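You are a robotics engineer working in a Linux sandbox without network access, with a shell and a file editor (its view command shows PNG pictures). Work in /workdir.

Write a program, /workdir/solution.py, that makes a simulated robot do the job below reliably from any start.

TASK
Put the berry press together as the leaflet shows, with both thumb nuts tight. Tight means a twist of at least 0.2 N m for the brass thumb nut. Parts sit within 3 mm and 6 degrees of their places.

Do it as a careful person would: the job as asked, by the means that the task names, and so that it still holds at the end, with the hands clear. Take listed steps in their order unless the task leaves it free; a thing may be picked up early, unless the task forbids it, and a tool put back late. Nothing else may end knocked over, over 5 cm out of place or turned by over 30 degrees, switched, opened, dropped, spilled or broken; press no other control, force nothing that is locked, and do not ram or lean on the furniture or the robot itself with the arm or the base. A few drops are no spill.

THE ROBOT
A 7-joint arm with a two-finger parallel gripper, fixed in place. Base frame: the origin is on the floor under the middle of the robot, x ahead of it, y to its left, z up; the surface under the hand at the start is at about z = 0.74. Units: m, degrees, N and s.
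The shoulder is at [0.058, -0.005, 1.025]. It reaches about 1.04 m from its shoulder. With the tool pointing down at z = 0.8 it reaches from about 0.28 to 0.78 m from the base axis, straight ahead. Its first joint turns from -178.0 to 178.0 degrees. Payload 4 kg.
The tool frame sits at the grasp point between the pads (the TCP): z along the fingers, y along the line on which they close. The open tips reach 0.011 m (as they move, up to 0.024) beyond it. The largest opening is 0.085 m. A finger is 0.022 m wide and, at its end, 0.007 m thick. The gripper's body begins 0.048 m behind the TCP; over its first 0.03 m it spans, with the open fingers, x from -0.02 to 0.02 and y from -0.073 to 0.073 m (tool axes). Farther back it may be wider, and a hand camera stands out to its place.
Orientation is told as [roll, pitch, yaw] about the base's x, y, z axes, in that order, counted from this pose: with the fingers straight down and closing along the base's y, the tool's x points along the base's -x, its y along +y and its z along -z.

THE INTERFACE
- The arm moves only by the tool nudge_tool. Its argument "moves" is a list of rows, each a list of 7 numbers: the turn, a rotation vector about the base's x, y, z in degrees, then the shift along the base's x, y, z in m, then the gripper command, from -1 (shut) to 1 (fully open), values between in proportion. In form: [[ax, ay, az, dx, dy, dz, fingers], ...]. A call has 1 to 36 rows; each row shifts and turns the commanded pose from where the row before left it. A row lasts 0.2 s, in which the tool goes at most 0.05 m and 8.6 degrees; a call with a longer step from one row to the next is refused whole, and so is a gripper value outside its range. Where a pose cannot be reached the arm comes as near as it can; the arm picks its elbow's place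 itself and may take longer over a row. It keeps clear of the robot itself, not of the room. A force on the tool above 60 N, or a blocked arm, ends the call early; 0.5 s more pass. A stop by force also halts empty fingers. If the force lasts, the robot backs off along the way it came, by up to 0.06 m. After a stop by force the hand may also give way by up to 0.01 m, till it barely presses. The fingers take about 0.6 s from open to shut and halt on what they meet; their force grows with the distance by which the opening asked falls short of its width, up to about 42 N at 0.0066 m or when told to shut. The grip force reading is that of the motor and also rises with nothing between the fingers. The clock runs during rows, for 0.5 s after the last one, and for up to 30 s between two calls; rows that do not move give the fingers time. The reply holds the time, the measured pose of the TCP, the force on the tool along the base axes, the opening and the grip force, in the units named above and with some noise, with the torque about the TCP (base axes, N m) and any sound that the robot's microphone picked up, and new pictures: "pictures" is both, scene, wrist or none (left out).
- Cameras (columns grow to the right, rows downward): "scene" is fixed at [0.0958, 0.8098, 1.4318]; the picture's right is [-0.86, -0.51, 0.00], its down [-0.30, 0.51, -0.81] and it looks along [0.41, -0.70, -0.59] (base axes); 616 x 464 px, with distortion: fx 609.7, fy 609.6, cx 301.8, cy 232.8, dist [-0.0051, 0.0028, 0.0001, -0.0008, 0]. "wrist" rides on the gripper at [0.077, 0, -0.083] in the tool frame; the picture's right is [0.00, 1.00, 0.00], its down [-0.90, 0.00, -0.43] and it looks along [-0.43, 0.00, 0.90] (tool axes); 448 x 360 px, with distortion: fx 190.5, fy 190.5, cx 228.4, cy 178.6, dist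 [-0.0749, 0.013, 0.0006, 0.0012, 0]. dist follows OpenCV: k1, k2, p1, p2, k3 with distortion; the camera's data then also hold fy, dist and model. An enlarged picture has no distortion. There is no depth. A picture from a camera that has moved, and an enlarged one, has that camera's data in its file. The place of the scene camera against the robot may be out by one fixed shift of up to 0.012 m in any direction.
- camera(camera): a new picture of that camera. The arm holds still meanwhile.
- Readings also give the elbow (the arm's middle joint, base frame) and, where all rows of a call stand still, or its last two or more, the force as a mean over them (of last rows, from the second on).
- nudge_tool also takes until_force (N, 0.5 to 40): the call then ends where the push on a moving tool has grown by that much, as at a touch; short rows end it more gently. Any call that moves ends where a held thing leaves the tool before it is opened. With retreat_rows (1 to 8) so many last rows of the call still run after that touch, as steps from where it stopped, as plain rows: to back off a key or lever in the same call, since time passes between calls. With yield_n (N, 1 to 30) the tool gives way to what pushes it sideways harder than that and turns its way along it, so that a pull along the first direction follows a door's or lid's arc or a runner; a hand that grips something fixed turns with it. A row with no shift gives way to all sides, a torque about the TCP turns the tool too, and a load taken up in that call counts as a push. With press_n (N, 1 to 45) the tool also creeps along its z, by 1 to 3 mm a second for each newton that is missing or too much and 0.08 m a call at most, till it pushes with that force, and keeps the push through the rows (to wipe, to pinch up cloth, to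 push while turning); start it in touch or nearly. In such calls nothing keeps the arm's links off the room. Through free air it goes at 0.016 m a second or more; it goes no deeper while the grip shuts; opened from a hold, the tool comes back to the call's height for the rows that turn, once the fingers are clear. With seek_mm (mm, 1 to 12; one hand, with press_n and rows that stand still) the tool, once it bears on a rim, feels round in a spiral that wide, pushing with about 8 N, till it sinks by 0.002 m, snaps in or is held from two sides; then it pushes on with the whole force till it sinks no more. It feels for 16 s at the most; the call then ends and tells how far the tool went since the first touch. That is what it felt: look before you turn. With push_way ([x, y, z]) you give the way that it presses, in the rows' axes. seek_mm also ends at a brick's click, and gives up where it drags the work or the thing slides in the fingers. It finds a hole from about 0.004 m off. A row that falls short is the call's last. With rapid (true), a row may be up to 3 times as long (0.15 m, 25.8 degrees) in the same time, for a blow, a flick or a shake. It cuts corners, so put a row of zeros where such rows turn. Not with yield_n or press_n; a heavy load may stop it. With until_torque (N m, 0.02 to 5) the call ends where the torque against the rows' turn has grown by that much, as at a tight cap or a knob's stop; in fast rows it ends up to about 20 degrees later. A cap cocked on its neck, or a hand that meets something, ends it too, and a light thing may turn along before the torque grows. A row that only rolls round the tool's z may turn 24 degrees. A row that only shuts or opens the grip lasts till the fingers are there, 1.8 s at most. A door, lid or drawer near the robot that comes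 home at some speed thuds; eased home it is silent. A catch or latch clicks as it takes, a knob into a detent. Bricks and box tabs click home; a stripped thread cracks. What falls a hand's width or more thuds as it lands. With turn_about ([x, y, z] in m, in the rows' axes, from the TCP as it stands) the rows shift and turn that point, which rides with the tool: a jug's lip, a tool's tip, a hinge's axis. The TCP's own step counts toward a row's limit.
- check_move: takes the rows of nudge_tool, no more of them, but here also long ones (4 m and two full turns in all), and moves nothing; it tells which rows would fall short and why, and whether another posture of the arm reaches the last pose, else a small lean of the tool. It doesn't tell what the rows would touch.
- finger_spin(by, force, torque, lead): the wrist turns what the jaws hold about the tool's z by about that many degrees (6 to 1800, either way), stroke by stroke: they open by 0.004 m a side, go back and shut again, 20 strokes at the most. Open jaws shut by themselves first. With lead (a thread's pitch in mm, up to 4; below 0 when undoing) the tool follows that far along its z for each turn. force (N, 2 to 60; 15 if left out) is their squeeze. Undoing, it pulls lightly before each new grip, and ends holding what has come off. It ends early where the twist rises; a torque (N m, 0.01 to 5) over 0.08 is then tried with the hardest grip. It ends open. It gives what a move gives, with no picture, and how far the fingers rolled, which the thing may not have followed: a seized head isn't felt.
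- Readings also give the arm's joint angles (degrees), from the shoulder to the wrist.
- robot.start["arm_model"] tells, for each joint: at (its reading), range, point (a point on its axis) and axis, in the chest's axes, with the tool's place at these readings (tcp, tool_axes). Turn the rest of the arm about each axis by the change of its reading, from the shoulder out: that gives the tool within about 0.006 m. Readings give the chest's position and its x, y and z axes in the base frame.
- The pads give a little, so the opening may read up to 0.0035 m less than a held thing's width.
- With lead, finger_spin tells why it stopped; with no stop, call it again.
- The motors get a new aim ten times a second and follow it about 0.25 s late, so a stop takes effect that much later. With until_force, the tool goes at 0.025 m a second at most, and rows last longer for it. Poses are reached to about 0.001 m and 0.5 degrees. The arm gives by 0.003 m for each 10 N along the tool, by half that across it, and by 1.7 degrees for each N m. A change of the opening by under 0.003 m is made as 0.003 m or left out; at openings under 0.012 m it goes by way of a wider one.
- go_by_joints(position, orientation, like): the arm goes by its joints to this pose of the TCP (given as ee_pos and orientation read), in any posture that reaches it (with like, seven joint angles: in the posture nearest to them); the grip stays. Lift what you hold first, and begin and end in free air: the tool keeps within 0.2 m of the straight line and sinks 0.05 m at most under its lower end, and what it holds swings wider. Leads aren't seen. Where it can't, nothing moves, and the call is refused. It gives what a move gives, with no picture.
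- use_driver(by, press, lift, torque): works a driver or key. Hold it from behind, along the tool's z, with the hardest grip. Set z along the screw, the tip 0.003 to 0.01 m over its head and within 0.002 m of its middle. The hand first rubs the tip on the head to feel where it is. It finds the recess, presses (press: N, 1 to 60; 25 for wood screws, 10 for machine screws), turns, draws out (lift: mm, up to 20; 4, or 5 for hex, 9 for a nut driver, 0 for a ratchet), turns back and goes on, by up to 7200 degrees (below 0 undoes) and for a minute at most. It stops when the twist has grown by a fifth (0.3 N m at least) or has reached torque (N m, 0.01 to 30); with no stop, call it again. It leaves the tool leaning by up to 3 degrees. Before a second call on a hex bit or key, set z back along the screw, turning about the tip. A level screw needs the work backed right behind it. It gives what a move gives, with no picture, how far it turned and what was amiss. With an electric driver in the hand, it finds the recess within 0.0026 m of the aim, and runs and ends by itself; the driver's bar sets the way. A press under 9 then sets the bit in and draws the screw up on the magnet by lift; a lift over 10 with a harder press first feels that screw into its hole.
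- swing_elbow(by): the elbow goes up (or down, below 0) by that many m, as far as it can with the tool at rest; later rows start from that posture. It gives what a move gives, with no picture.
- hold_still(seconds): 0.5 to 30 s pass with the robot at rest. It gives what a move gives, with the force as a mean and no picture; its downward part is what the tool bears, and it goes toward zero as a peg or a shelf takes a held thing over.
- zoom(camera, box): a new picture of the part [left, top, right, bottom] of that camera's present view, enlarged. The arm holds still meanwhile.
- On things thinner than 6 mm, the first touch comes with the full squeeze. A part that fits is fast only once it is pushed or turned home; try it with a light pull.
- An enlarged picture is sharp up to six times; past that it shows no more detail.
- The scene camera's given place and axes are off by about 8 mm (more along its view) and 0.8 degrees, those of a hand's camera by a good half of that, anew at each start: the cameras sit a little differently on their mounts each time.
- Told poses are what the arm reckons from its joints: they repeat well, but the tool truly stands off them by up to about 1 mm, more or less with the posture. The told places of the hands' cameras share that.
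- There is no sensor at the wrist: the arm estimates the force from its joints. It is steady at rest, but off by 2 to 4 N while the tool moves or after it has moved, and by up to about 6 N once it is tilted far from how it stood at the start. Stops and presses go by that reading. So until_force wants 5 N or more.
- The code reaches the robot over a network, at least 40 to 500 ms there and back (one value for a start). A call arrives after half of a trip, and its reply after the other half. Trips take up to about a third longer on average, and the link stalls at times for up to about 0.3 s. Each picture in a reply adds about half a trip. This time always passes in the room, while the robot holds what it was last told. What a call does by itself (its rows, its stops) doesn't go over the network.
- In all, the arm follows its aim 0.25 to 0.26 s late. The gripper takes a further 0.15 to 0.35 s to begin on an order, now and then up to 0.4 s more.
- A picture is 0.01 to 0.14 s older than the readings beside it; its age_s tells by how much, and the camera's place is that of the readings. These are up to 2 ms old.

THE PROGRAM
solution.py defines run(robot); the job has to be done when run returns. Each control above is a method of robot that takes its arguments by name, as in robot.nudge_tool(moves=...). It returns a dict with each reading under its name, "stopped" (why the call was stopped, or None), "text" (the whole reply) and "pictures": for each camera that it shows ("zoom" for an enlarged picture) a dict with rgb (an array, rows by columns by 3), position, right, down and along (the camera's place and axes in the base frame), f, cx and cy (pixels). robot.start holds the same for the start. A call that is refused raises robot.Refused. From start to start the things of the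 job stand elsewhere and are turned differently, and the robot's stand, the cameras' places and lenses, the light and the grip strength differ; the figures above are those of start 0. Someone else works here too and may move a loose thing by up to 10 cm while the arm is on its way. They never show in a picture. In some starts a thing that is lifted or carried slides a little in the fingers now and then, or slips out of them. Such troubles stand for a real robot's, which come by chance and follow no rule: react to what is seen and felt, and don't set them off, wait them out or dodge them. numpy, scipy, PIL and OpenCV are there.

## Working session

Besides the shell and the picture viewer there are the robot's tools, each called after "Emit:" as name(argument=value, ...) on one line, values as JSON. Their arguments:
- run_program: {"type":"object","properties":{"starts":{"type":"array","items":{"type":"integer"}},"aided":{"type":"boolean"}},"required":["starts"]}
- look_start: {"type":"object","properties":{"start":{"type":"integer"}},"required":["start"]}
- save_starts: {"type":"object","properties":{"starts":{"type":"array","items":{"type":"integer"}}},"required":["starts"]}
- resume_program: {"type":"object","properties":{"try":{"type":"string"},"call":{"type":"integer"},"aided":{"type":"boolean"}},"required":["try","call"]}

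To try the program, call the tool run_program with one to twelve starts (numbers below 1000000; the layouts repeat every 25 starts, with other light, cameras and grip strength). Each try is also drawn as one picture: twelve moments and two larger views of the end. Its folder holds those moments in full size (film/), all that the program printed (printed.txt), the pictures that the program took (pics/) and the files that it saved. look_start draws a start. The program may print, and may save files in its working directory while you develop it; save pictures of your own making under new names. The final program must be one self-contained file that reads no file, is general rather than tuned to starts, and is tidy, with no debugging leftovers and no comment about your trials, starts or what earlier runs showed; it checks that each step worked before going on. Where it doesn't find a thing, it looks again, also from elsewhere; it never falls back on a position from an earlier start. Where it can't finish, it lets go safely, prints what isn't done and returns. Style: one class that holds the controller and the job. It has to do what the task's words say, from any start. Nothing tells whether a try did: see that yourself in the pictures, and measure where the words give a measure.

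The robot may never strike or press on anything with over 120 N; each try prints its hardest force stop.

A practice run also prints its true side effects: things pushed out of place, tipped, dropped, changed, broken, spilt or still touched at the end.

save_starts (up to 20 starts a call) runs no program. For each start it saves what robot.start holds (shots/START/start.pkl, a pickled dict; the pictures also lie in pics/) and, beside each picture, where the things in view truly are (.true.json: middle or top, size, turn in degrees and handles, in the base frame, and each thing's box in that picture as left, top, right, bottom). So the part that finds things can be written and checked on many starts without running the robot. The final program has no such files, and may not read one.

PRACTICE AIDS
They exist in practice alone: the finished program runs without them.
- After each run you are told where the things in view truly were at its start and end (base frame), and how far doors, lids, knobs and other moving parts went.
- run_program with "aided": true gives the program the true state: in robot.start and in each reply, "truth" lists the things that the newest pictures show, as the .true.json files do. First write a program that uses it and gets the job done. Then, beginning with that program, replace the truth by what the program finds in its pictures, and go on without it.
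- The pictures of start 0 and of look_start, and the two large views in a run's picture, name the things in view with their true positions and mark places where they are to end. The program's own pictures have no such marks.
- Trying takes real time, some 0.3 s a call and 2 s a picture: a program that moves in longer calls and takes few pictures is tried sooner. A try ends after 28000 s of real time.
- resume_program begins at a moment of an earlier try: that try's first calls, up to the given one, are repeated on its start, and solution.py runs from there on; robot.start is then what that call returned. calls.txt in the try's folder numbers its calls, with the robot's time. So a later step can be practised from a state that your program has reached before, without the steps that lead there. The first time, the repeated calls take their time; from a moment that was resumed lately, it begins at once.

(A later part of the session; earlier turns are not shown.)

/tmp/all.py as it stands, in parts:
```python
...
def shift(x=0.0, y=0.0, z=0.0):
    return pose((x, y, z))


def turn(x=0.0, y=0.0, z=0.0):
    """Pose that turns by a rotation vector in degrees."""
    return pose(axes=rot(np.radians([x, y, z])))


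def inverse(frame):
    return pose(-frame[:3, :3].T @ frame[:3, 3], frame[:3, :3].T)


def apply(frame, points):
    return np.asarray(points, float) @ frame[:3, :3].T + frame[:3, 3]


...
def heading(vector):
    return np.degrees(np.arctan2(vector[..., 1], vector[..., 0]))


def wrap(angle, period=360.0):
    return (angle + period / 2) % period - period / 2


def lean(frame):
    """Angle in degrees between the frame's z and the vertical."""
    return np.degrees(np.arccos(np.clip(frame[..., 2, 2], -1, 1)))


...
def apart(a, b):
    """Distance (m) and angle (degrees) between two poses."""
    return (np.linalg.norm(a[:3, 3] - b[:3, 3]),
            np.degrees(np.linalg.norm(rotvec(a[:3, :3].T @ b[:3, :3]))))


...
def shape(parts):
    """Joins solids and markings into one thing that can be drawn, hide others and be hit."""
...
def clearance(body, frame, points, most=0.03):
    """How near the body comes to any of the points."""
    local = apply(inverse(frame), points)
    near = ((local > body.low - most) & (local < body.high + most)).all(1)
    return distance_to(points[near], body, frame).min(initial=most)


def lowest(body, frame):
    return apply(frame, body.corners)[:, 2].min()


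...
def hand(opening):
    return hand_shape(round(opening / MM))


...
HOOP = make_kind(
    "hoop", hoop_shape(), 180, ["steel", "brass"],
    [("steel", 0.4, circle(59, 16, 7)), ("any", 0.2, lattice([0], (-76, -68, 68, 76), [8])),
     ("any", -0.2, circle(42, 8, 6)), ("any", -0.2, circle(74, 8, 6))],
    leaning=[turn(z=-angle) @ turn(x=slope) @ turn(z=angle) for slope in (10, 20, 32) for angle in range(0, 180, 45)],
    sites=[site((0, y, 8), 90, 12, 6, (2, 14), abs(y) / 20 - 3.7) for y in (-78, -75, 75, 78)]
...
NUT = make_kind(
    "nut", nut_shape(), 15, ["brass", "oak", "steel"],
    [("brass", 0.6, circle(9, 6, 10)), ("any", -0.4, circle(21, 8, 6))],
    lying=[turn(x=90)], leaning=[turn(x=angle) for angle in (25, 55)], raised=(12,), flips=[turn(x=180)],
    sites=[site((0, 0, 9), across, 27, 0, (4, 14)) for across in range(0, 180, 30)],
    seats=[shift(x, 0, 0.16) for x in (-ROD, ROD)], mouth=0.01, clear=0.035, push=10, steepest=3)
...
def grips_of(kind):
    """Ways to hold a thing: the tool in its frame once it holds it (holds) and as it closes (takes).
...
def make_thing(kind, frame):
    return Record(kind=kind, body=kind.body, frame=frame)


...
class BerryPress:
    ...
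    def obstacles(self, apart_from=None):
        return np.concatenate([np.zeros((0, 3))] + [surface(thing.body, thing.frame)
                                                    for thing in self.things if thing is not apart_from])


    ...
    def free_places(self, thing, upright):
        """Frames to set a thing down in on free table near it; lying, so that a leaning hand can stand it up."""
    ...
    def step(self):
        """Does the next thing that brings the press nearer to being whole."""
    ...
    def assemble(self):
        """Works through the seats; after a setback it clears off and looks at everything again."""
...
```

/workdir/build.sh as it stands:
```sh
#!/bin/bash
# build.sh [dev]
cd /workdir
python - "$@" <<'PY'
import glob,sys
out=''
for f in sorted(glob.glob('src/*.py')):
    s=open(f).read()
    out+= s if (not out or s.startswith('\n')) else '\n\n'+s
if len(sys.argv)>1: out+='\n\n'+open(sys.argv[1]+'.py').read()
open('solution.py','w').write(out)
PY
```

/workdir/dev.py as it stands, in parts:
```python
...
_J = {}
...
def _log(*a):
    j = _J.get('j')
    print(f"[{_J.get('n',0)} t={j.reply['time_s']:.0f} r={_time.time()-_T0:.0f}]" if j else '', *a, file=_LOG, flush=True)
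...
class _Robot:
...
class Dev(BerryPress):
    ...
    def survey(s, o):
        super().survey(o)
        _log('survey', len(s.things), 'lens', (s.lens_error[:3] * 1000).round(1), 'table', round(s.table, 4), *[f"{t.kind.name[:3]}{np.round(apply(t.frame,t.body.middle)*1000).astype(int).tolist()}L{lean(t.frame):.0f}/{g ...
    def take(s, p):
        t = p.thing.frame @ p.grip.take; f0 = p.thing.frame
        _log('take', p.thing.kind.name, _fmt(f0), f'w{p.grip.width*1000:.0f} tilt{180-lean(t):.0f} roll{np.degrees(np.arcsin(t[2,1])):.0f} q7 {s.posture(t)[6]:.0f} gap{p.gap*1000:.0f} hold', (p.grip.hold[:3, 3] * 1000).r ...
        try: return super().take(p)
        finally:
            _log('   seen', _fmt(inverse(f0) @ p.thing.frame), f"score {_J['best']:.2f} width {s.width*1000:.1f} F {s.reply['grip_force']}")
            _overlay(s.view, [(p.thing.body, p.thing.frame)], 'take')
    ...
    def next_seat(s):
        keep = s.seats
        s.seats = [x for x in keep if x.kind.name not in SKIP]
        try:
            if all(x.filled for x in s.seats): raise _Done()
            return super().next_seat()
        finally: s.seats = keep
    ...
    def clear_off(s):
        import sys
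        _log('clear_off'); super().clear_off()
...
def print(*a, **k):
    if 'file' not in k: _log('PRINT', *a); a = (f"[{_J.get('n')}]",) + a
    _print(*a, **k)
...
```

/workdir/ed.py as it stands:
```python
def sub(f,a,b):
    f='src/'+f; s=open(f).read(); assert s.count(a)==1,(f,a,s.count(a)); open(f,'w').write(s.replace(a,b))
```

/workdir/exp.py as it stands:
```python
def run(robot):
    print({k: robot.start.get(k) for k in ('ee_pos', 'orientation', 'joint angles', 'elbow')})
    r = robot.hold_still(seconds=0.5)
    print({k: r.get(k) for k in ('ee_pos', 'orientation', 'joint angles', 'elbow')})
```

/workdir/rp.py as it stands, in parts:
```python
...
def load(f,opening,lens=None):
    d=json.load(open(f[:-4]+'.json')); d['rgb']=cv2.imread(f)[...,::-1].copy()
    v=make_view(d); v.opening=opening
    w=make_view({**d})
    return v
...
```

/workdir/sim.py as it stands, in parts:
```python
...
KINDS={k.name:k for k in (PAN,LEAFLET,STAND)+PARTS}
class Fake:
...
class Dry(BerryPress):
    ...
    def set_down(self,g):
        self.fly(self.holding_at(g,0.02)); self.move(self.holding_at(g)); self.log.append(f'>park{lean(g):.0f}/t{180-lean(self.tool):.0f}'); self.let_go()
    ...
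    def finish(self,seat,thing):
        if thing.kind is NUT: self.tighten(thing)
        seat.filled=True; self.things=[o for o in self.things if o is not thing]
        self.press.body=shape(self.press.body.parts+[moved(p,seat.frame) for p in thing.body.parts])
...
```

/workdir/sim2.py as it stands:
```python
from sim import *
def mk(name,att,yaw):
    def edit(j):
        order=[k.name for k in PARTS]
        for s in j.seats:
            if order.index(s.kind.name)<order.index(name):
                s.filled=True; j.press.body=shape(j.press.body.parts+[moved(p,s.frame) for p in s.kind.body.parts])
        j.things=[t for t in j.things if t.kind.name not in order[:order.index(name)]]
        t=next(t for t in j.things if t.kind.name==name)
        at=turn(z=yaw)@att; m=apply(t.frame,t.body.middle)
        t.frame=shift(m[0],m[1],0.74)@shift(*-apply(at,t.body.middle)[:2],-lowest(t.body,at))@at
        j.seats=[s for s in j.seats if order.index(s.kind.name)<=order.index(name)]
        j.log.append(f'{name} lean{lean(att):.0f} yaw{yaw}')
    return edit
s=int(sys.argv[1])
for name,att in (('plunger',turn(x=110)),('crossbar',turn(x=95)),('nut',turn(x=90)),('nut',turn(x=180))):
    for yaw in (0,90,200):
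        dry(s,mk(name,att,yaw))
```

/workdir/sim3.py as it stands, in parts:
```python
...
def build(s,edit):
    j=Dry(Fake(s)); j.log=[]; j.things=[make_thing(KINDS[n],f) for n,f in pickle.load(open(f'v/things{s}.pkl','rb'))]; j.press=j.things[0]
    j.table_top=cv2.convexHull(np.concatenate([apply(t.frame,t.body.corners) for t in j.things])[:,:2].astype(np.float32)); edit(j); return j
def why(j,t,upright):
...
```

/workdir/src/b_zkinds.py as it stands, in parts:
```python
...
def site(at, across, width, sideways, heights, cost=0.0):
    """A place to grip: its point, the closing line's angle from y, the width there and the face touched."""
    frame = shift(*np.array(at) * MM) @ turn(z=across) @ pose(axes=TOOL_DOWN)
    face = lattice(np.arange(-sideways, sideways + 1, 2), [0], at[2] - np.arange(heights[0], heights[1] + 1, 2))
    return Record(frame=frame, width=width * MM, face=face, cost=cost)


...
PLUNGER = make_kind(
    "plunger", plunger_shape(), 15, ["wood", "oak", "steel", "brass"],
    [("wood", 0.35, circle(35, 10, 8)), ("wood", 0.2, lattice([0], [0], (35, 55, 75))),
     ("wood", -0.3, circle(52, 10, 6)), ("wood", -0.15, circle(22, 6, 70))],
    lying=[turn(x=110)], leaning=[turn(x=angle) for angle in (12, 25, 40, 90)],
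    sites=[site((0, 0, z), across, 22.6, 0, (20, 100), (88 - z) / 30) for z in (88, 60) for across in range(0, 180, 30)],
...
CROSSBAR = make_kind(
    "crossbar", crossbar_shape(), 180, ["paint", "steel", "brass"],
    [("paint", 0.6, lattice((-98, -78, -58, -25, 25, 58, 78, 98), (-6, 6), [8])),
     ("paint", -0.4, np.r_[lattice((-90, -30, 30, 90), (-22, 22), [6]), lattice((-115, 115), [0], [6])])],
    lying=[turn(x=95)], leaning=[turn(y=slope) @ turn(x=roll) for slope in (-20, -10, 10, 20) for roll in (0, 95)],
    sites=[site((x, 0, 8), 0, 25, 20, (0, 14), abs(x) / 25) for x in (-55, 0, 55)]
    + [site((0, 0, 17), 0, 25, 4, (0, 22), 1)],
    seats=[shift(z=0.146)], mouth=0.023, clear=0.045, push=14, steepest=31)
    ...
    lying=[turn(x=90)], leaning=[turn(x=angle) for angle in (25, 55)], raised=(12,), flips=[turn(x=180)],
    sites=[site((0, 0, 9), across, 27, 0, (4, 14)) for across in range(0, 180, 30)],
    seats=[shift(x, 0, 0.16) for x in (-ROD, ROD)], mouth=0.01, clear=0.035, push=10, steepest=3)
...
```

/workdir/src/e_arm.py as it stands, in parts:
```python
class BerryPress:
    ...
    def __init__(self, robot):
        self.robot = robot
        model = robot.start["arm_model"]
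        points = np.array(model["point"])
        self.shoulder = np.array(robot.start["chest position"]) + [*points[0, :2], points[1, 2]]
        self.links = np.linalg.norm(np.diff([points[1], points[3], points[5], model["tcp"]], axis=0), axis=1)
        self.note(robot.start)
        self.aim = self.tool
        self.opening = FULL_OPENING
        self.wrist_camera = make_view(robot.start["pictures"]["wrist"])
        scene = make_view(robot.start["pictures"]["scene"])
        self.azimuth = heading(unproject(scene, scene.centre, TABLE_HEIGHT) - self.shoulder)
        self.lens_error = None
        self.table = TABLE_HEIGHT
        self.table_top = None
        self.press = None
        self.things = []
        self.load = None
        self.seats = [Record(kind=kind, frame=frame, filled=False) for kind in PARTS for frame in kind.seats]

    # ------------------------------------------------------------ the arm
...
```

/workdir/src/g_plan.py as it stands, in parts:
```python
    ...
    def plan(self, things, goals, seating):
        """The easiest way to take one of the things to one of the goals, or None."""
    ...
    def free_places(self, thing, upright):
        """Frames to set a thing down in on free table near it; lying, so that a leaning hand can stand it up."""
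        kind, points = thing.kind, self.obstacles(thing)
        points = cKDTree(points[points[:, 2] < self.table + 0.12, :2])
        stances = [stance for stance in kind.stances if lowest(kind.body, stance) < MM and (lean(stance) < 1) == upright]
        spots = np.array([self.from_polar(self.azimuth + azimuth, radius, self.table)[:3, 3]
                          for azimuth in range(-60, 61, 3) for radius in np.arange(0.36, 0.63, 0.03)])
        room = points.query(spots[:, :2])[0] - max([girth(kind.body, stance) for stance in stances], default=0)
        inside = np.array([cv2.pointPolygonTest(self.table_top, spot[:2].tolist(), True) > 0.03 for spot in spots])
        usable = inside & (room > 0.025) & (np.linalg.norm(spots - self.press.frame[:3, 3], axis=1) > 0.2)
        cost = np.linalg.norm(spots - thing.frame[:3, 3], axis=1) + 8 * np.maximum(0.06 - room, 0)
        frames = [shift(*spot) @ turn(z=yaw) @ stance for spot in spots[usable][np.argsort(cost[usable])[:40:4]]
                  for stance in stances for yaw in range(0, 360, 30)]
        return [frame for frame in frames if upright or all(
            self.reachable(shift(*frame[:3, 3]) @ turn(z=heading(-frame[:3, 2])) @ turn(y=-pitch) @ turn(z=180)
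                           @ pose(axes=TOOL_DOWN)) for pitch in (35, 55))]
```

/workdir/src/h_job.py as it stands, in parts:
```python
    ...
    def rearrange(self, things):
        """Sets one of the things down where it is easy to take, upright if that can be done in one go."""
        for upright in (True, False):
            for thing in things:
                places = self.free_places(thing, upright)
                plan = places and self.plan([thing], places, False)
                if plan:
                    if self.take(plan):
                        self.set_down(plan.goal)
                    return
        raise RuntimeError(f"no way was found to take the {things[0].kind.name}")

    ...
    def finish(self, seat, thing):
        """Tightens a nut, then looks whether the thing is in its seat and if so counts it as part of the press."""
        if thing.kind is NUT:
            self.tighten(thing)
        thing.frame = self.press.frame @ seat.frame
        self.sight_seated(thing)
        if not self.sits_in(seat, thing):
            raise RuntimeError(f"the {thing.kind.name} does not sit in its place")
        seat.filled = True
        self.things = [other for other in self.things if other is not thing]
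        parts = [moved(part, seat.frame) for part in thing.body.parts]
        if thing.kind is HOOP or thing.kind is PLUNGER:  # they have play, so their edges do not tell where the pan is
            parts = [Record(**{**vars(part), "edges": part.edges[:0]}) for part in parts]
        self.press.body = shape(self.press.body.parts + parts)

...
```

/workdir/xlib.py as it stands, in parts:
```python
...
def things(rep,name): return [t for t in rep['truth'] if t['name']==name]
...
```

```bash
cd /workdir; cp -r src src_v022; python - <<'E'
from ed import sub
sub('b_zkinds.py', """    sites=[site((0, 0, 9), across, 27, 0, (4, 14)) for across in range(0, 180, 30)],""",
"""    sites=[site((0, 0, z), across, 27, 0, (4, 14), 9 - z) for z in (9, 7.5) for across in range(0, 180, 30)],""")
sub('b_zkinds.py', """    + [site((0, 0, 17), 0, 25, 4, (0, 22), 1)],""", """    + [site((0, 0, 17), 0, 25, 4, (0, 22), 1), site((0, 0, 33), 90, 12, 0, (23, 43), 5)],""")
sub('g_plan.py', """        return [frame for frame in frames if upright or all(""", """        frames = [frame for frame in frames if not any(
            apart(frame, used)[0] < 0.06 and frame[:3, 2] @ used[:3, 2] > 0.6 for used in self.places_used)]
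        return [frame for frame in frames if upright or all(""")
sub('e_arm.py', """        self.load = None
        self.seats""", """        self.load = None
        self.places_used = []
        self.seats""")
sub('h_job.py', """                        self.set_down(plan.goal)
""", """                        self.places_used.append(plan.goal)
                        self.set_down(plan.goal)
""")
sub('h_job.py', """        seat.filled = True
""", """        seat.filled, self.places_used = True, []
""")
E
sed -i "s/seat.filled=True; self.things/seat.filled=True; self.places_used=[]; self.things/" sim.py
(python sim2.py 0 > /tmp/a.txt 2>&1 &  python sim2.py 5 > /tmp/b.txt 2>&1; wait); cut -c1-220 /tmp/a.txt /tmp/b.txt | sed 's/!reach\[[^]]*\]//'
```

```text
0 4s plunger lean110 yaw0 pl:w23t50z64 >park0/t60 pl:w23t0z96
0 3s plunger lean110 yaw90 pl:w23t25z75 >park110/t25 pl:w23t50r-5z69 >park0/t60 pl:w23t0z96
0 3s plunger lean110 yaw200 pl:w23t58r-28z61 >park0/t60 pl:w23t0z96
0 2s crossbar lean95 yaw0 cr:w12t25z28 >park95/t25 cr:w12t50z44 >park0/t45 cr:w25t0z27
0 2s crossbar lean95 yaw90 cr:w12t25z28 >park95/t25 cr:w12t50z44 >park0/t45 cr:w25t0z27
0 1s crossbar lean95 yaw200 cr:w12t50z44 >park0/t45 cr:w25t0z27
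0 5s nut lean90 yaw0 nu:w27t0z27 nu:w27t30z26 >park0/t60 nu:w27t0z27
0 6s nut lean90 yaw90 nu:w27t0z27 nu:w27t0z9 >park90/t0 nu:w27t30z26 >park0/t60 nu:w27t0z27
0 9s nut lean90 yaw200 nu:w27t0z27 nu:w27t0z9 >park90/t0 nu:w27t0z9 >park90/t0 nu:w27t30z26 >park0/t60 nu:w27t0z27
0 2s nut lean180 yaw0 nu:w27t0z27 FAIL no way was found to take the nut
0 1s nut lean180 yaw90 nu:w27t0z27 FAIL no way was found to take the nut
0 2s nut lean180 yaw200 nu:w27t0z27 FAIL no way was found to take the nut
5 4s plunger lean110 yaw0 pl:w23t50z97 >park0/t60 pl:w23t0z96
5 3s plunger lean110 yaw90 pl:w23t10z81 >park110/t10 pl:w23t50z97 >park0/t60 pl:w23t0z96
5 3s plunger lean110 yaw200 pl:w23t50r-5z89 >park0/t60 pl:w23t0z96
5 2s crossbar lean95 yaw0 cr:w12t25z28 >park95/t25 cr:w12t50r5z44 >park0/t45 cr:w25t0z27
5 2s crossbar lean95 yaw90 cr:w12t25z28 >park95/t25 cr:w12t50z44 >park0/t45 cr:w25t0z27
5 1s crossbar lean95 yaw200 cr:w12t50z44 >park0/t45 cr:w25t0z27
5 4s nut lean90 yaw0 nu:w27t0z27 nu:w27t0z9 >park90/t0 nu:w27t30z26 >park0/t60 nu:w27t0z27
5 3s nut lean90 yaw90 nu:w27t0z27 nu:w27t0z9 >park90/t0 nu:w27t30z26 >park0/t60 nu:w27t0z27
5 6s nut lean90 yaw200 nu:w27t0z27 nu:w27t0z9 >park90/t0 nu:w27t30z26 >park0/t60 nu:w27t0z27
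5 1s nut lean180 yaw0 nu:w27t0z27 FAIL no way was found to take the nut
5 1s nut lean180 yaw90 nu:w27t0z27 FAIL no way was found to take the nut
5 2s nut lean180 yaw200 nu:w27t0z27 FAIL no way was found to take the nut
```

```bash
cd /workdir; python - <<'E' 2>&1 | tail -30
import sys; sys.argv=['x']
from sim3 import *
j=build(0,mk('nut',turn(x=180),0)); t=next(t for t in j.things if t.kind is NUT); why(j,t,False)
g=grips_of(NUT); tools=t.frame@g.takes[:,0]
for k in range(len(tools)):
    if abs(180-lean(tools[k])-30)<1 and tools[k][2,0]<0 and abs(g.holds[k][1,1])>.99 and g.holds[k][1,1]>0: print(k,round((lowest(hand(0.027),tools[k])-j.table)*1000,1),round((lowest(hand(0.037),tools[k])-j.table)*1000,1),apply(inverse(g.holds[k]),[0,0,0.009]).round(4))
E
```

```text
(60, 'camhigh', 41, 'nogoal') 1
(60, 'camhigh', 41, 'table') 23
(60, 'camhigh', 41, 'unreach') 24
(60, 'camlow', 30, 'unreach') 24
(60, 'camlow', 41, 'table') 24
(60, 'camlow', 41, 'unreach') 24
464 -13.9 -13.1 [-0.     0.     0.008]
465 -8.7 -7.9 [-0.     0.     0.014]
466 -4.8 -4.0 [0.     0.     0.0185]
467 -1.7 -0.9 [-0.     0.     0.022]
468 -10.4 -9.6 [0.007 0.    0.008]
469 -5.2 -4.4 [0.007 0.    0.014]
470 -1.3 -0.5 [0.007  0.     0.0185]
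471 1.8 2.6 [0.007 0.    0.022]
472 -17.4 -16.6 [-0.007  0.     0.008]
473 -12.2 -11.4 [-0.007  0.     0.014]
474 -8.3 -7.5 [-0.007   0.      0.0185]
475 -5.2 -4.4 [-0.007  0.     0.022]
3562 -12.4 -11.6 [0.0007 0.     0.0093]
3563 -7.2 -6.4 [0.0007 0.     0.0153]
3564 -3.3 -2.5 [0.0008 0.     0.0198]
3565 -0.2 0.6 [0.0008 0.     0.0233]
3566 -8.9 -8.1 [0.0078 0.     0.0093]
3567 -3.7 -2.9 [0.0078 0.     0.0153]
3568 0.2 1.0 [0.0078 0.     0.0198]
3569 3.3 4.1 [0.0078 0.     0.0233]
3570 -15.9 -15.1 [-0.0062  0.      0.0093]
3571 -10.7 -9.9 [-0.0063  0.      0.0153]
3572 -6.8 -6.0 [-0.0062  0.      0.0198]
3573 -3.7 -2.9 [-0.0062  0.      0.0233]
```

```bash
cd /workdir; python - <<'E'
from ed import sub
sub('b_zkinds.py', """    sites=[site((0, 0, z), across, 27, 0, (4, 14), 9 - z) for z in (9, 7.5) for across in range(0, 180, 30)],""",
"""    sites=[site((0, 0, 9), across, 27, 0, (4, 14)) for across in range(0, 180, 30)],""")
E
sed "s/^SKIP = .*/SKIP = ('stave', 'hoop', 'nut')/" dev.py > exp.py; cat >> exp.py <<'E'
def run(robot):
    j = Dev(_Robot(robot))
    j.survey(0)
    for kind in (PLUNGER, CROSSBAR):
        for _ in range(3):
            thing = next(t for t in j.things if t.kind is kind)
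            if lean(thing.frame) > 45: break
            _log('lay', kind.name)
            stances = [s for s in kind.stances if lean(s) > 45]
            ups = [f for f in j.free_places(thing, True) if abs(wrap(heading(f[:, 0]))) < 1]
            places = [shift(*f[:3, 3]) @ turn(z=yaw) @ s for f in ups for s in stances for yaw in range(0, 360, 30)]
            places = [p for p in places if clearance(kind.body, p, j.obstacles(thing)) > 0.02]
            plan = j.plan([thing], places, False)
            if not plan: _log('no plan'); break
            try:
                if j.take(plan): j.set_down(plan.goal)
            except RuntimeError as e:
                _log('lay trouble', e); j.clear_off(); j.survey(0)
        _log('truth', [t for t in (_J.get('truth') or []) if kind.name in str(t)[:80]])
    j.clear_off()
    try: j.assemble()
    except _Done: j.clear_off(); print('done (partial)')
E
./build.sh exp
```

```text
(no output)
```

Emit:
run_program(starts=[13,11], aided=true)

```text
start 13: the program crashed; ended at 50 s after 31 calls; force stops 0; side effects: none; picture: runs/024_start13/film.png
truly, at the start (base frame, m): press pan middle [0.637, -0.019, 0.824], turned -68.0 degrees; oak stave middle [0.484, 0.173, 0.79], turned -113.0 degrees; oak stave middle [0.436, 0.088, 0.79], turned -67.0 degrees; oak stave middle [0.457, 0.221, 0.79], turned -154.0 degrees; oak stave middle [0.541, 0.42, 0.79], turned -63.0 degrees; oak stave middle [0.657, 0.394, 0.79], turned 106.0 degrees; oak stave middle [0.426, 0.152, 0.79], turned -8.0 degrees; oak stave middle [0.709, 0.364, 0.79], turned 26.0 degrees; oak stave middle [0.432, -0.044, 0.79], turned 79.0 degrees; steel hoop middle [0.423, -0.224, 0.748], turned 177.0 degrees; wooden plunger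 middle [0.719, 0.21, 0.791], turned -179.0 degrees; crossbar middle [0.679, -0.335, 0.769], turned 159.0 degrees; brass thumb nut middle [0.733, -0.219, 0.747], turned 27.0 degrees; brass thumb nut middle [0.564, -0.212, 0.747], turned -30.0 degrees
truly, at the end (base frame, m): press pan middle [0.637, -0.019, 0.824], turned -68.0 degrees; oak stave middle [0.484, 0.173, 0.79], turned -113.0 degrees; oak stave middle [0.436, 0.088, 0.79], turned -67.0 degrees; oak stave middle [0.457, 0.221, 0.79], turned -154.0 degrees; oak stave middle [0.541, 0.42, 0.79], turned -63.0 degrees; oak stave middle [0.657, 0.394, 0.79], turned 106.0 degrees; oak stave middle [0.426, 0.152, 0.79], turned -8.0 degrees; oak stave middle [0.709, 0.364, 0.79], turned 26.0 degrees; oak stave middle [0.432, -0.044, 0.79], turned 79.0 degrees; steel hoop middle [0.423, -0.224, 0.748], turned 177.0 degrees; wooden plunger middle [0.719, 0.21, 0.791], turned -179.0 degrees; crossbar middle [0.679, -0.335, 0.769], turned 159.0 degrees; brass thumb nut middle [0.733, -0.219, 0.747], turned 27.0 degrees; brass thumb nut middle [0.564, -0.212, 0.747], turned -30.0 degrees; press leaflet middle [0.899, 0.043, 0.873], turned -88.0 degrees; stave stand middle [0.604, 0.272, 0.752], turned -87.0 degrees
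Traceback (most recent call last):
  File "solution.py", line 1697, in run
    plan = j.plan([thing], places, False)
  File "solution.py", line 1234, in plan
    at_goal = np.degrees(np.arccos(np.clip(-np.array(goals)[:, 2, :3] @ grips.holds[:, :3, 2].T, -1, 1))).min(0)
                                            ~~~~~~~~~~~~~~~^^^^^^^^^^
IndexError: too many indices for array: array is 1-dimensional, but 3 were indexed

start 11: the program crashed; ended at 94 s after 43 calls; force stops 0; side effects: none; picture: runs/024_start11/film.png
truly, at the start (base frame, m): press pan middle [0.513, -0.081, 0.824], turned -152.0 degrees; oak stave middle [0.429, 0.09, 0.79], turned 35.0 degrees; oak stave middle [0.485, 0.129, 0.79], turned -134.0 degrees; oak stave middle [0.573, 0.33, 0.79], turned 31.0 degrees; oak stave middle [0.65, 0.25, 0.79], turned -159.0 degrees; oak stave middle [0.475, 0.265, 0.79], turned -120.0 degrees; oak stave middle [0.486, 0.188, 0.79], turned -85.0 degrees; oak stave middle [0.448, 0.206, 0.79], turned -3.0 degrees; oak stave middle [0.478, 0.327, 0.79], turned -120.0 degrees; steel hoop middle [0.632, -0.311, 0.748], turned -92.0 degrees; wooden plunger middle [0.666, 0.111, 0.791], turned -2.0 degrees; crossbar middle [0.726, -0.419, 0.769], turned -8.0 degrees; brass thumb nut middle [0.464, -0.437, 0.747], turned -117.0 degrees; brass thumb nut middle [0.65, -0.535, 0.747], turned -84.0 degrees
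truly, at the end (base frame, m): press pan middle [0.513, -0.081, 0.824], turned -152.0 degrees; oak stave middle [0.429, 0.09, 0.79], turned 35.0 degrees; oak stave middle [0.485, 0.129, 0.79], turned -134.0 degrees; oak stave middle [0.573, 0.33, 0.79], turned 31.0 degrees; oak stave middle [0.65, 0.25, 0.79], turned -159.0 degrees; oak stave middle [0.475, 0.265, 0.79], turned -120.0 degrees; oak stave middle [0.486, 0.188, 0.79], turned -85.0 degrees; oak stave middle [0.448, 0.206, 0.79], turned -3.0 degrees; oak stave middle [0.478, 0.327, 0.79], turned -120.0 degrees; steel hoop middle [0.632, -0.311, 0.748], turned -92.0 degrees; wooden plunger middle [0.685, 0.051, 0.768], turned 31.0 degrees; crossbar middle [0.726, -0.419, 0.769], turned -8.0 degrees; press leaflet middle [0.945, -0.047, 0.873], turned -89.0 degrees; stave stand middle [0.55, 0.179, 0.752], turned -90.0 degrees
Traceback (most recent call last):
  File "solution.py", line 1697, in run
    plan = j.plan([thing], places, False)
  File "solution.py", line 1234, in plan
    at_goal = np.degrees(np.arccos(np.clip(-np.array(goals)[:, 2, :3] @ grips.holds[:, :3, 2].T, -1, 1))).min(0)
                                            ~~~~~~~~~~~~~~~^^^^^^^^^^
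IndexError: too many indices for array: array is 1-dimensional, but 3 were indexed
```

```bash
cd /workdir; python - <<'E'
s=open('exp.py').read()
s=s.replace("""            ups = [f for f in j.free_places(thing, True) if abs(wrap(heading(f[:, 0]))) < 1]
""","""            ups = [shift(x, y) @ shift(*thing.frame[:2, 3], j.table) for x in (0, -0.04, -0.08) for y in (0, -0.04, 0.04)]
""").replace("plan = j.plan([thing], places, False)\n            if not plan: _log","plan = places and j.plan([thing], places, False)\n            if not plan: _log")
s=s.replace("""    j.survey(0)
    for kind in (PLUNGER""","""    j.survey(0)
    j.table_top = cv2.convexHull(np.r_[j.table_top[:, 0], j.table_top[:, 0] * [1, 1.15]].astype(np.float32))
    for kind in (PLUNGER""")
open('exp.py','w').write(s)
E
./build.sh exp; tail -12 runs/024_start11/log.txt | cut -c1-400
```

```text
[31 t=51 r=45] survey 16 lens [ 4.1 -1.3  2.2] table 0.7396 pan[518, -90, 824]L0/0.40 lea[948, -48, 871]L0/0.64 sta[551, 179, 752]L0/0.56 plu[668, 111, 790]L0/0.67 cro[727, -420, 768]L0/0.61 hoo[634, -311, 747]L0/0.60 sta[430, 90, 790]L0/0.62 sta[574, 331, 790]L0/0.61 sta[651, 250, 789]L0/0.58 sta[449, 206, 789]L0/0.57 sta[479, 327, 790]L0/0.55 sta[486, 129, 789]L0/0.58 sta[476, 265, 790]L0/0.55 s
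[31 t=51 r=45] lay plunger
[31 t=51 r=46] take plunger (667.5,111.1,739.7 r[0.0, -0.0, 2.3]) w23 tilt60 roll0 q7 42 gap5 hold [-11.  19.  81.]
[36 t=81 r=57]    seen (0.5,-2.1,-0.4 r[0.0, 0.0, -0.5]) score 0.61 width 21.6 F 21.1
[36 t=81 r=57] set_down (664.1,92.9,784.7 r[107.1, 28.7, 20.1])
[38 t=87 r=62]    load (-1.0,0.9,1.2 r[-0.1, 0.6, 0.1]) 0.52
[43 t=94 r=66]    now (-3.1,-1.1,0.0 r[-0.0, 1.4, -0.5]) 0.55
[43 t=94 r=66] truth [{'name': 'wooden plunger', 'centre': [0.685, 0.051, 0.768], 'size': [0.087, 0.087, 0.102], 'yaw': 31.0, 'tilt': 110, 'foot_top_z': [0.71, 0.826]}]
[43 t=94 r=66] lay crossbar
```

Emit:
run_program(starts=[11,19], aided=true)

```text
start 11: the program ran to its end; ended at 186 s after 87 calls; force stops 0; side effects: none; picture: runs/025_start11/film.png
truly, at the start (base frame, m): press pan middle [0.513, -0.081, 0.824], turned -152.0 degrees; oak stave middle [0.429, 0.09, 0.79], turned 35.0 degrees; oak stave middle [0.485, 0.129, 0.79], turned -134.0 degrees; oak stave middle [0.573, 0.33, 0.79], turned 31.0 degrees; oak stave middle [0.65, 0.25, 0.79], turned -159.0 degrees; oak stave middle [0.475, 0.265, 0.79], turned -120.0 degrees; oak stave middle [0.486, 0.188, 0.79], turned -85.0 degrees; oak stave middle [0.448, 0.206, 0.79], turned -3.0 degrees; oak stave middle [0.478, 0.327, 0.79], turned -120.0 degrees; steel hoop middle [0.632, -0.311, 0.748], turned -92.0 degrees; wooden plunger middle [0.666, 0.111, 0.791], turned -2.0 degrees; crossbar middle [0.726, -0.419, 0.769], turned -8.0 degrees; brass thumb nut middle [0.464, -0.437, 0.747], turned -117.0 degrees; brass thumb nut middle [0.65, -0.535, 0.747], turned -84.0 degrees
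truly, at the end (base frame, m): press pan middle [0.513, -0.081, 0.824], turned -152.0 degrees; oak stave middle [0.429, 0.09, 0.79], turned 35.0 degrees; oak stave middle [0.485, 0.129, 0.79], turned -134.0 degrees; oak stave middle [0.573, 0.33, 0.79], turned 31.0 degrees; oak stave middle [0.65, 0.25, 0.79], turned -159.0 degrees; oak stave middle [0.475, 0.265, 0.79], turned -120.0 degrees; oak stave middle [0.486, 0.188, 0.79], turned -85.0 degrees; oak stave middle [0.448, 0.206, 0.79], turned -3.0 degrees; oak stave middle [0.478, 0.327, 0.79], turned -120.0 degrees; steel hoop middle [0.632, -0.311, 0.748], turned -92.0 degrees; wooden plunger middle [0.518, -0.089, 0.829], turned -21.0 degrees; crossbar middle [0.518, -0.09, 0.915], turned 28.0 degrees; brass thumb nut middle [0.464, -0.437, 0.747], turned -117.0 degrees; brass thumb nut middle [0.65, -0.535, 0.747], turned -84.0 degrees; stave stand middle [0.55, 0.179, 0.752], turned -90.0 degrees
[87] done (partial)

start 19: the program ran to its end; ended at 520 s after 218 calls; force stops 0; side effects: none; picture: runs/025_start19/film.png
truly, at the start (base frame, m): press pan middle [0.483, -0.073, 0.824], turned -123.0 degrees; oak stave middle [0.635, 0.275, 0.79], turned -159.0 degrees; oak stave middle [0.443, 0.389, 0.79], turned 150.0 degrees; oak stave middle [0.435, 0.293, 0.79], turned -64.0 degrees; oak stave middle [0.685, 0.357, 0.79], turned 138.0 degrees; oak stave middle [0.611, 0.42, 0.79], turned 26.0 degrees; oak stave middle [0.715, 0.06, 0.79], turned -36.0 degrees; oak stave middle [0.777, 0.163, 0.79], turned 81.0 degrees; oak stave middle [0.481, 0.254, 0.79], turned 31.0 degrees; steel hoop middle [0.521, -0.383, 0.748], turned -145.0 degrees; wooden plunger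 middle [0.702, 0.197, 0.791], turned -8.0 degrees; crossbar middle [0.661, -0.203, 0.769], turned -89.0 degrees; brass thumb nut middle [0.763, -0.199, 0.747], turned -176.0 degrees; brass thumb nut middle [0.722, -0.38, 0.747], turned -22.0 degrees; stave stand middle [0.55, 0.279, 0.752], turned -90.0 degrees
truly, at the end (base frame, m): press pan middle [0.483, -0.073, 0.824], turned -123.0 degrees; oak stave middle [0.443, 0.389, 0.79], turned 150.0 degrees; oak stave middle [0.435, 0.293, 0.79], turned -64.0 degrees; oak stave middle [0.611, 0.42, 0.79], turned 26.0 degrees; oak stave middle [0.715, 0.06, 0.79], turned -36.0 degrees; oak stave middle [0.777, 0.163, 0.79], turned 81.0 degrees; oak stave middle [0.481, 0.254, 0.79], turned 31.0 degrees; steel hoop middle [0.521, -0.383, 0.748], turned -145.0 degrees; wooden plunger middle [0.49, -0.078, 0.829], turned -43.0 degrees; crossbar middle [0.671, -0.204, 0.753], turned 120.0 degrees; brass thumb nut middle [0.763, -0.199, 0.747], turned -176.0 degrees; brass thumb nut middle [0.722, -0.38, 0.747], turned -22.0 degrees
[112] Setback: no way was found to take the crossbar.
[133] Setback: no way was found to take the crossbar.
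[154] Setback: no way was found to take the crossbar.
[175] Setback: no way was found to take the crossbar.
[196] Setback: no way was found to take the crossbar.
[217] Setback: no way was found to take the crossbar.
[218] Not fitted: stave, stave, stave, stave, stave, stave, stave, stave, hoop, crossbar, nut, nut.
```

```bash
cd /workdir; for s in 11 19; do echo == $s; grep -vE "^\S+ \S+ \S+    (at|press|load) " runs/025_start$s/log.txt | sed -E 's/ (sta|hoo|nut|lea)\[[^ ]* [^ ]* [^ ]*//g' | cut -c1-230 | head -34; done
```

```text
== 11
[31 t=50 r=44] survey 16 lens [ 4.1 -1.2  2.2] table 0.7396 pan[518, -90, 824]L0/0.40 plu[667, 111, 790]L0/0.68 cro[727, -420, 768]L0/0.61
[31 t=50 r=44] lay plunger
[31 t=50 r=46] no plan
[31 t=50 r=46] truth [{'name': 'wooden plunger', 'centre': [0.666, 0.111, 0.791], 'size': [0.087, 0.087, 0.102], 'yaw': -2.0, 'tilt': 0, 'foot_top_z': [0.74, 0.842]}]
[31 t=50 r=46] lay crossbar
[31 t=50 r=47] no plan
[31 t=50 r=47] truth [{'name': 'crossbar', 'centre': [0.726, -0.419, 0.769], 'size': [0.211, 0.027, 0.059], 'yaw': -8.0, 'tilt': 0, 'foot_top_z': [0.74, 0.799]}]
[31 t=50 r=47] clear_off
[52 t=100 r=87] survey 16 lens [ 4.1 -1.2  2.2] table 0.7396 pan[519, -90, 824]L0/0.62 plu[667, 111, 790]L0/0.68 cro[727, -420, 768]L0/0.61
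[52 t=100 r=87] take plunger (667.5,111.0,739.7 r[0.0, -0.0, 2.3]) w23 tilt0 roll-0 q7 -8 gap9 hold [ 0.  0. 96.]
[57 t=130 r=97]    seen (0.1,-0.8,0.7 r[0.0, -0.0, 0.5]) score 0.69 width 22.1 F 20.6
[57 t=130 r=97] insert (0.0,-0.0,38.0 r[0.0, 0.0, -45.0])
[69 t=151 r=113]    seated plunger (0.5,0.4,1.4 r[0.2, 0.0, 0.3]) z 39.0 0.73
[69 t=151 r=113] take crossbar (727.3,-420.0,739.2 r[0.0, -0.0, 171.6]) w25 tilt15 roll-0 q7 29 gap9 hold [ 6.  0. 29.]
[74 t=162 r=118]    seen (0.4,0.8,0.4 r[0.0, -0.0, -0.0]) score 0.68 width 26.0 F 20.7
[74 t=162 r=118] insert (0.0,0.0,146.0 r[0.0, 0.0, 180.0])
[86 t=184 r=135]    seated crossbar (0.4,-0.6,0.3 r[-0.0, 0.1, 0.1]) z 146.4 0.62
[86 t=184 r=135] clear_off
[87 t=186 r=135] PRINT done (partial)
== 19
[31 t=57 r=48] survey 16 lens [-5.1  0.3 -0.5] table 0.74 pan[490, -78, 824]L0/0.57 plu[702, 198, 790]L0/0.66 cro[661, -202, 769]L0/0.61
[31 t=57 r=48] lay plunger
[31 t=57 r=49] no plan
[31 t=57 r=49] truth [{'name': 'wooden plunger', 'centre': [0.702, 0.197, 0.791], 'size': [0.087, 0.087, 0.102], 'yaw': -8.0, 'tilt': 0, 'foot_top_z': [0.74, 0.842]}]
[31 t=57 r=49] lay crossbar
[31 t=57 r=50] take crossbar (661.0,-202.4,740.2 r[0.0, -0.0, 91.4]) w12 tilt47 roll11 q7 -51 gap9 hold [ 0. 21. 44.]
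[37 t=94 r=65]    seen (-0.6,0.8,-0.1 r[-0.0, -0.0, -0.0]) score 0.63 width 11.2 F 26.5
[37 t=94 r=65] set_down (686.0,-188.0,755.0 r[85.3, -49.3, -45.1])
[38 t=94 r=68]    nudge_tool STOP stopped in row 10: the held thing left the tool; F [-0.5, -1.1, 0.3] T [0.12, 0.07, -0.03] w 0.0 z 0.8313 
[38 t=97 r=68] lay trouble the crossbar slipped out of the fingers
[38 t=97 r=68] clear_off
[60 t=132 r=104] survey 16 lens [-5.1  0.3 -0.5] table 0.74 pan[491, -78, 824]L0/0.62 plu[702, 198, 790]L0/0.66 cro[669, -205, 769]L0/0.60
[60 t=132 r=104] lay crossbar
[60 t=132 r=104] take crossbar (669.1,-204.7,739.9 r[0.0, 0.0, 115.5]) w12 tilt45 roll0 q7 -45 gap9 hold [ 0. 21. 44.]
[66 t=169 r=117]    seen (-0.4,1.2,0.1 r[-0.0, -0.0, -0.1]) score 0.65 width 11.2 F 26.8
[66 t=169 r=117] set_down (694.1,-190.2,755.0 r[85.3, -49.3, -45.1])
[74 t=186 r=129]    now (-0.9,-1.1,-2.1 r[-0.0, -0.1, 0.0]) 0.52
[74 t=186 r=129] truth [{'name': 'crossbar', 'centre': [0.671, -0.204, 0.753], 'size': [0.211, 0.027, 0.059], 'yaw': 120.0, 'tilt': 90, 'foot_top_z': [0.74, 0.767]}]
[74 t=186 r=129] clear_off
[95 t=220 r=170] survey 16 lens [-5.1  0.3 -0.5] table 0.74 pan[491, -78, 824]L0/0.62 plu[702, 198, 790]L0/0.66 cro[671, -203, 751]L95/0.57
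[95 t=220 r=170] take plunger (702.2,198.2,739.9 r[0.0, -0.0, 17.7]) w23 tilt0 roll-0 q7 1 gap9 hold [ 0.  0. 96.]
[100 t=256 r=184]    seen (-0.4,-0.6,0.8 r[-0.0, -0.0, -1.1]) score 0.70 width 22.1 F 26.3
[100 t=256 r=184] insert (-0.0,-0.0,38.0 r[-0.0, 0.0, -75.0])
[112 t=281 r=201]    seated plunger (0.2,0.0,1.1 r[0.1, -0.0, -0.6]) z 39.0 0.72
[112 t=281 r=201] PRINT Setback: no way was found to take the crossbar.
[112 t=281 r=201] clear_off
[133 t=311 r=231] survey 15 lens [-5.1  0.3 -0.5] table 0.74 pan[490, -78, 824]L0/0.60 cro[671, -202, 752]L95/0.57
[133 t=311 r=231] PRINT Setback: no way was found to take the crossbar.
[133 t=311 r=231] clear_off
[154 t=358 r=268] survey 15 lens [-5.1  0.3 -0.5] table 0.74 pan[490, -78, 824]L0/0.61 cro[671, -203, 751]L95/0.57
[154 t=358 r=268] PRINT Setback: no way was found to take the crossbar.
[154 t=358 r=268] clear_off
[175 t=406 r=304] survey 15 lens [-5.1  0.3 -0.5] table 0.74 pan[490, -78, 824]L0/0.61 cro[671, -203, 752]L95/0.57
[175 t=406 r=304] PRINT Setback: no way was found to take the crossbar.
```

```bash
cd /workdir; python - <<'E'
from ed import sub
sub('b_zkinds.py', "lying=[turn(x=95)], leaning=[turn(y=slope) @ turn(x=roll) for slope in (-20, -10, 10, 20) for roll in (0, 95)],", "lying=[turn(x=90)], leaning=[turn(y=slope) @ turn(x=roll) for slope in (-20, -10, 10, 20) for roll in (0, 90)],")
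E
sed -i 's/turn(x=95)/turn(x=90)/' sim2.py
cat > sim4.py <<'E'
import sys,glob
from sim3 import *
d=pickle.load(open(sorted(glob.glob('runs/025_start19/s0*.pkl'))[-1],'rb'))
d=pickle.load(open('runs/025_start19/s0112.pkl','rb'))
for bare in (0,1):
    j=Dry(Fake(19)); j.log=[]; j.things=[make_thing(KINDS[k],f) for k,f in d['things']]; j.press=j.things[0]
    j.table_top=cv2.convexHull(np.concatenate([apply(t.frame,t.body.corners) for t in j.things])[:,:2].astype(np.float32))
    if bare: j.things=[t for t in j.things if t.kind.name not in('stave','hoop')]
    t=next(t for t in j.things if t.kind is CROSSBAR)
    m=shift(*apply(t.frame,t.body.middle)[:2],0.74); t.frame=m@turn(z=heading(t.frame[:,0]))@CROSSBAR.stances[1] if np.dot((turn(z=heading(t.frame[:,0]))@CROSSBAR.stances[1])[:3,2],t.frame[:3,2])>0 else m@turn(z=180+heading(t.frame[:,0]))@CROSSBAR.stances[1]
    print(bare,len(j.free_places(t,True)),len(j.free_places(t,False)))
    j.seats=[s for s in j.seats if s.kind is CROSSBAR]
    try:
        for i in range(6):
            if not j.seats[0].filled: j.step()
    except RuntimeError as e: j.log.append(str(e))
    print(j.log)
E
python sim4.py
```

```text
0 0 0
['no way was found to take the crossbar']
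1 48 14
['cr:w12t45z44', '>park0/t45', 'cr:w25t0z27']
```

```bash
cd /workdir; sed "s/^SKIP = .*/SKIP = ('nut',)/" dev.py > exp.py; cat >> exp.py <<'E'
class Lay(Dev):
    laid = False
    def step(j):
        if not j.laid and j.next_seat().kind is PLUNGER:
            j.laid = True
            for kind in (PLUNGER, CROSSBAR):
                for _ in range(3):
                    thing = next(t for t in j.things if t.kind is kind)
                    if lean(thing.frame) > 45: break
                    _log('lay', kind.name)
                    stances = [s for s in kind.stances if lean(s) > 45]
                    ups = [f for f in j.free_places(thing, True) if abs(wrap(heading(f[:, 0]))) < 1]
                    places = [shift(*f[:3, 3]) @ turn(z=yaw) @ s for f in ups for s in stances for yaw in range(0, 360, 30)]
                    plan = places and j.plan([thing], places, False)
                    if not plan: _log('no plan'); break
                    try:
                        if j.take(plan): j.set_down(plan.goal)
                    except RuntimeError as e:
                        _log('lay trouble', e); j.clear_off(); j.survey(0)
                _log('truth', [t for t in (_J.get('truth') or []) if kind.name in str(t)[:80]])
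            for s in j.seats:
                if s.kind is HOOP:
                    s.filled = False; j.press.body = shape(j.press.body.parts[:-len(HOOP.body.parts)])
            raise RuntimeError('laid')
        super().step()
def run(robot):
    j = Lay(_Robot(robot))
    j.seats = [s for s in j.seats if s.kind is not NUT]
    try: j.assemble()
    except _Done: j.clear_off(); print('done (partial)')
E
./build.sh exp
```

```text
(no output)
```

Emit:
run_program(starts=[11,13], aided=true)

```text
start 11: the program ran to its end; ended at 537 s after 273 calls; force stops 0; side effects: none; picture: runs/026_start11/film.png
truly, at the start (base frame, m): press pan middle [0.513, -0.081, 0.824], turned -152.0 degrees; oak stave middle [0.429, 0.09, 0.79], turned 35.0 degrees; oak stave middle [0.485, 0.129, 0.79], turned -134.0 degrees; oak stave middle [0.573, 0.33, 0.79], turned 31.0 degrees; oak stave middle [0.65, 0.25, 0.79], turned -159.0 degrees; oak stave middle [0.475, 0.265, 0.79], turned -120.0 degrees; oak stave middle [0.486, 0.188, 0.79], turned -85.0 degrees; oak stave middle [0.448, 0.206, 0.79], turned -3.0 degrees; oak stave middle [0.478, 0.327, 0.79], turned -120.0 degrees; steel hoop middle [0.632, -0.311, 0.748], turned -92.0 degrees; wooden plunger middle [0.666, 0.111, 0.791], turned -2.0 degrees; crossbar middle [0.726, -0.419, 0.769], turned -8.0 degrees; brass thumb nut middle [0.464, -0.437, 0.747], turned -117.0 degrees; brass thumb nut middle [0.65, -0.535, 0.747], turned -84.0 degrees
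truly, at the end (base frame, m): press pan middle [0.513, -0.081, 0.824], turned -152.0 degrees; oak stave middle [0.565, -0.065, 0.804], turned 118.0 degrees; oak stave middle [0.471, -0.114, 0.804], turned -62.0 degrees; oak stave middle [0.493, -0.043, 0.804], turned 28.0 degrees; oak stave middle [0.542, -0.137, 0.804], turned -152.0 degrees; oak stave middle [0.533, -0.039, 0.804], turned 163.0 degrees; oak stave middle [0.467, -0.074, 0.804], turned -107.0 degrees; oak stave middle [0.568, -0.105, 0.804], turned 73.0 degrees; oak stave middle [0.502, -0.14, 0.804], turned 163.0 degrees; steel hoop middle [0.518, -0.089, 0.844], turned -152.0 degrees; wooden plunger middle [0.518, -0.089, 0.829], turned -34.0 degrees; crossbar middle [0.517, -0.089, 0.915], turned 28.0 degrees; brass thumb nut middle [0.464, -0.437, 0.747], turned -117.0 degrees; brass thumb nut middle [0.65, -0.535, 0.747], turned -84.0 degrees; stave stand middle [0.55, 0.179, 0.752], turned -90.0 degrees
[196] Setback: laid.
[273] The press is together and both nuts are tight.

start 13: the program ran to its end; ended at 679 s after 338 calls; force stops 0; side effects: none; picture: runs/026_start13/film.png
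truly, at the start (base frame, m): press pan middle [0.637, -0.019, 0.824], turned -68.0 degrees; oak stave middle [0.484, 0.173, 0.79], turned -113.0 degrees; oak stave middle [0.436, 0.088, 0.79], turned -67.0 degrees; oak stave middle [0.457, 0.221, 0.79], turned -154.0 degrees; oak stave middle [0.541, 0.42, 0.79], turned -63.0 degrees; oak stave middle [0.657, 0.394, 0.79], turned 106.0 degrees; oak stave middle [0.426, 0.152, 0.79], turned -8.0 degrees; oak stave middle [0.709, 0.364, 0.79], turned 26.0 degrees; oak stave middle [0.432, -0.044, 0.79], turned 79.0 degrees; steel hoop middle [0.423, -0.224, 0.748], turned 177.0 degrees; wooden plunger middle [0.719, 0.21, 0.791], turned -179.0 degrees; crossbar middle [0.679, -0.335, 0.769], turned 159.0 degrees; brass thumb nut middle [0.733, -0.219, 0.747], turned 27.0 degrees; brass thumb nut middle [0.564, -0.212, 0.747], turned -30.0 degrees
truly, at the end (base frame, m): press pan middle [0.637, -0.019, 0.824], turned -68.0 degrees; oak stave middle [0.695, -0.037, 0.804], turned -113.0 degrees; oak stave middle [0.627, 0.033, 0.804], turned -158.0 degrees; oak stave middle [0.667, 0.033, 0.804], turned 157.0 degrees; oak stave middle [0.625, -0.065, 0.804], turned 157.0 degrees; oak stave middle [0.597, 0.004, 0.804], turned 67.0 degrees; oak stave middle [0.695, 0.004, 0.804], turned -68.0 degrees; oak stave middle [0.597, -0.036, 0.804], turned -68.0 degrees; oak stave middle [0.666, -0.065, 0.804], turned 22.0 degrees; steel hoop middle [0.647, -0.016, 0.844], turned -68.0 degrees; wooden plunger middle [0.646, -0.016, 0.829], turned 112.0 degrees; crossbar middle [0.647, -0.016, 0.915], turned 112.0 degrees; brass thumb nut middle [0.733, -0.219, 0.747], turned 27.0 degrees; brass thumb nut middle [0.605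, -0.136, 0.747], turned -92.0 degrees; press leaflet middle [0.899, 0.043, 0.873], turned -88.0 degrees; stave stand middle [0.604, 0.272, 0.752], turned -87.0 degrees
[225] Setback: laid.
[287] Setback: the crossbar is no longer where it was.
[338] The press is together and both nuts are tight.
```

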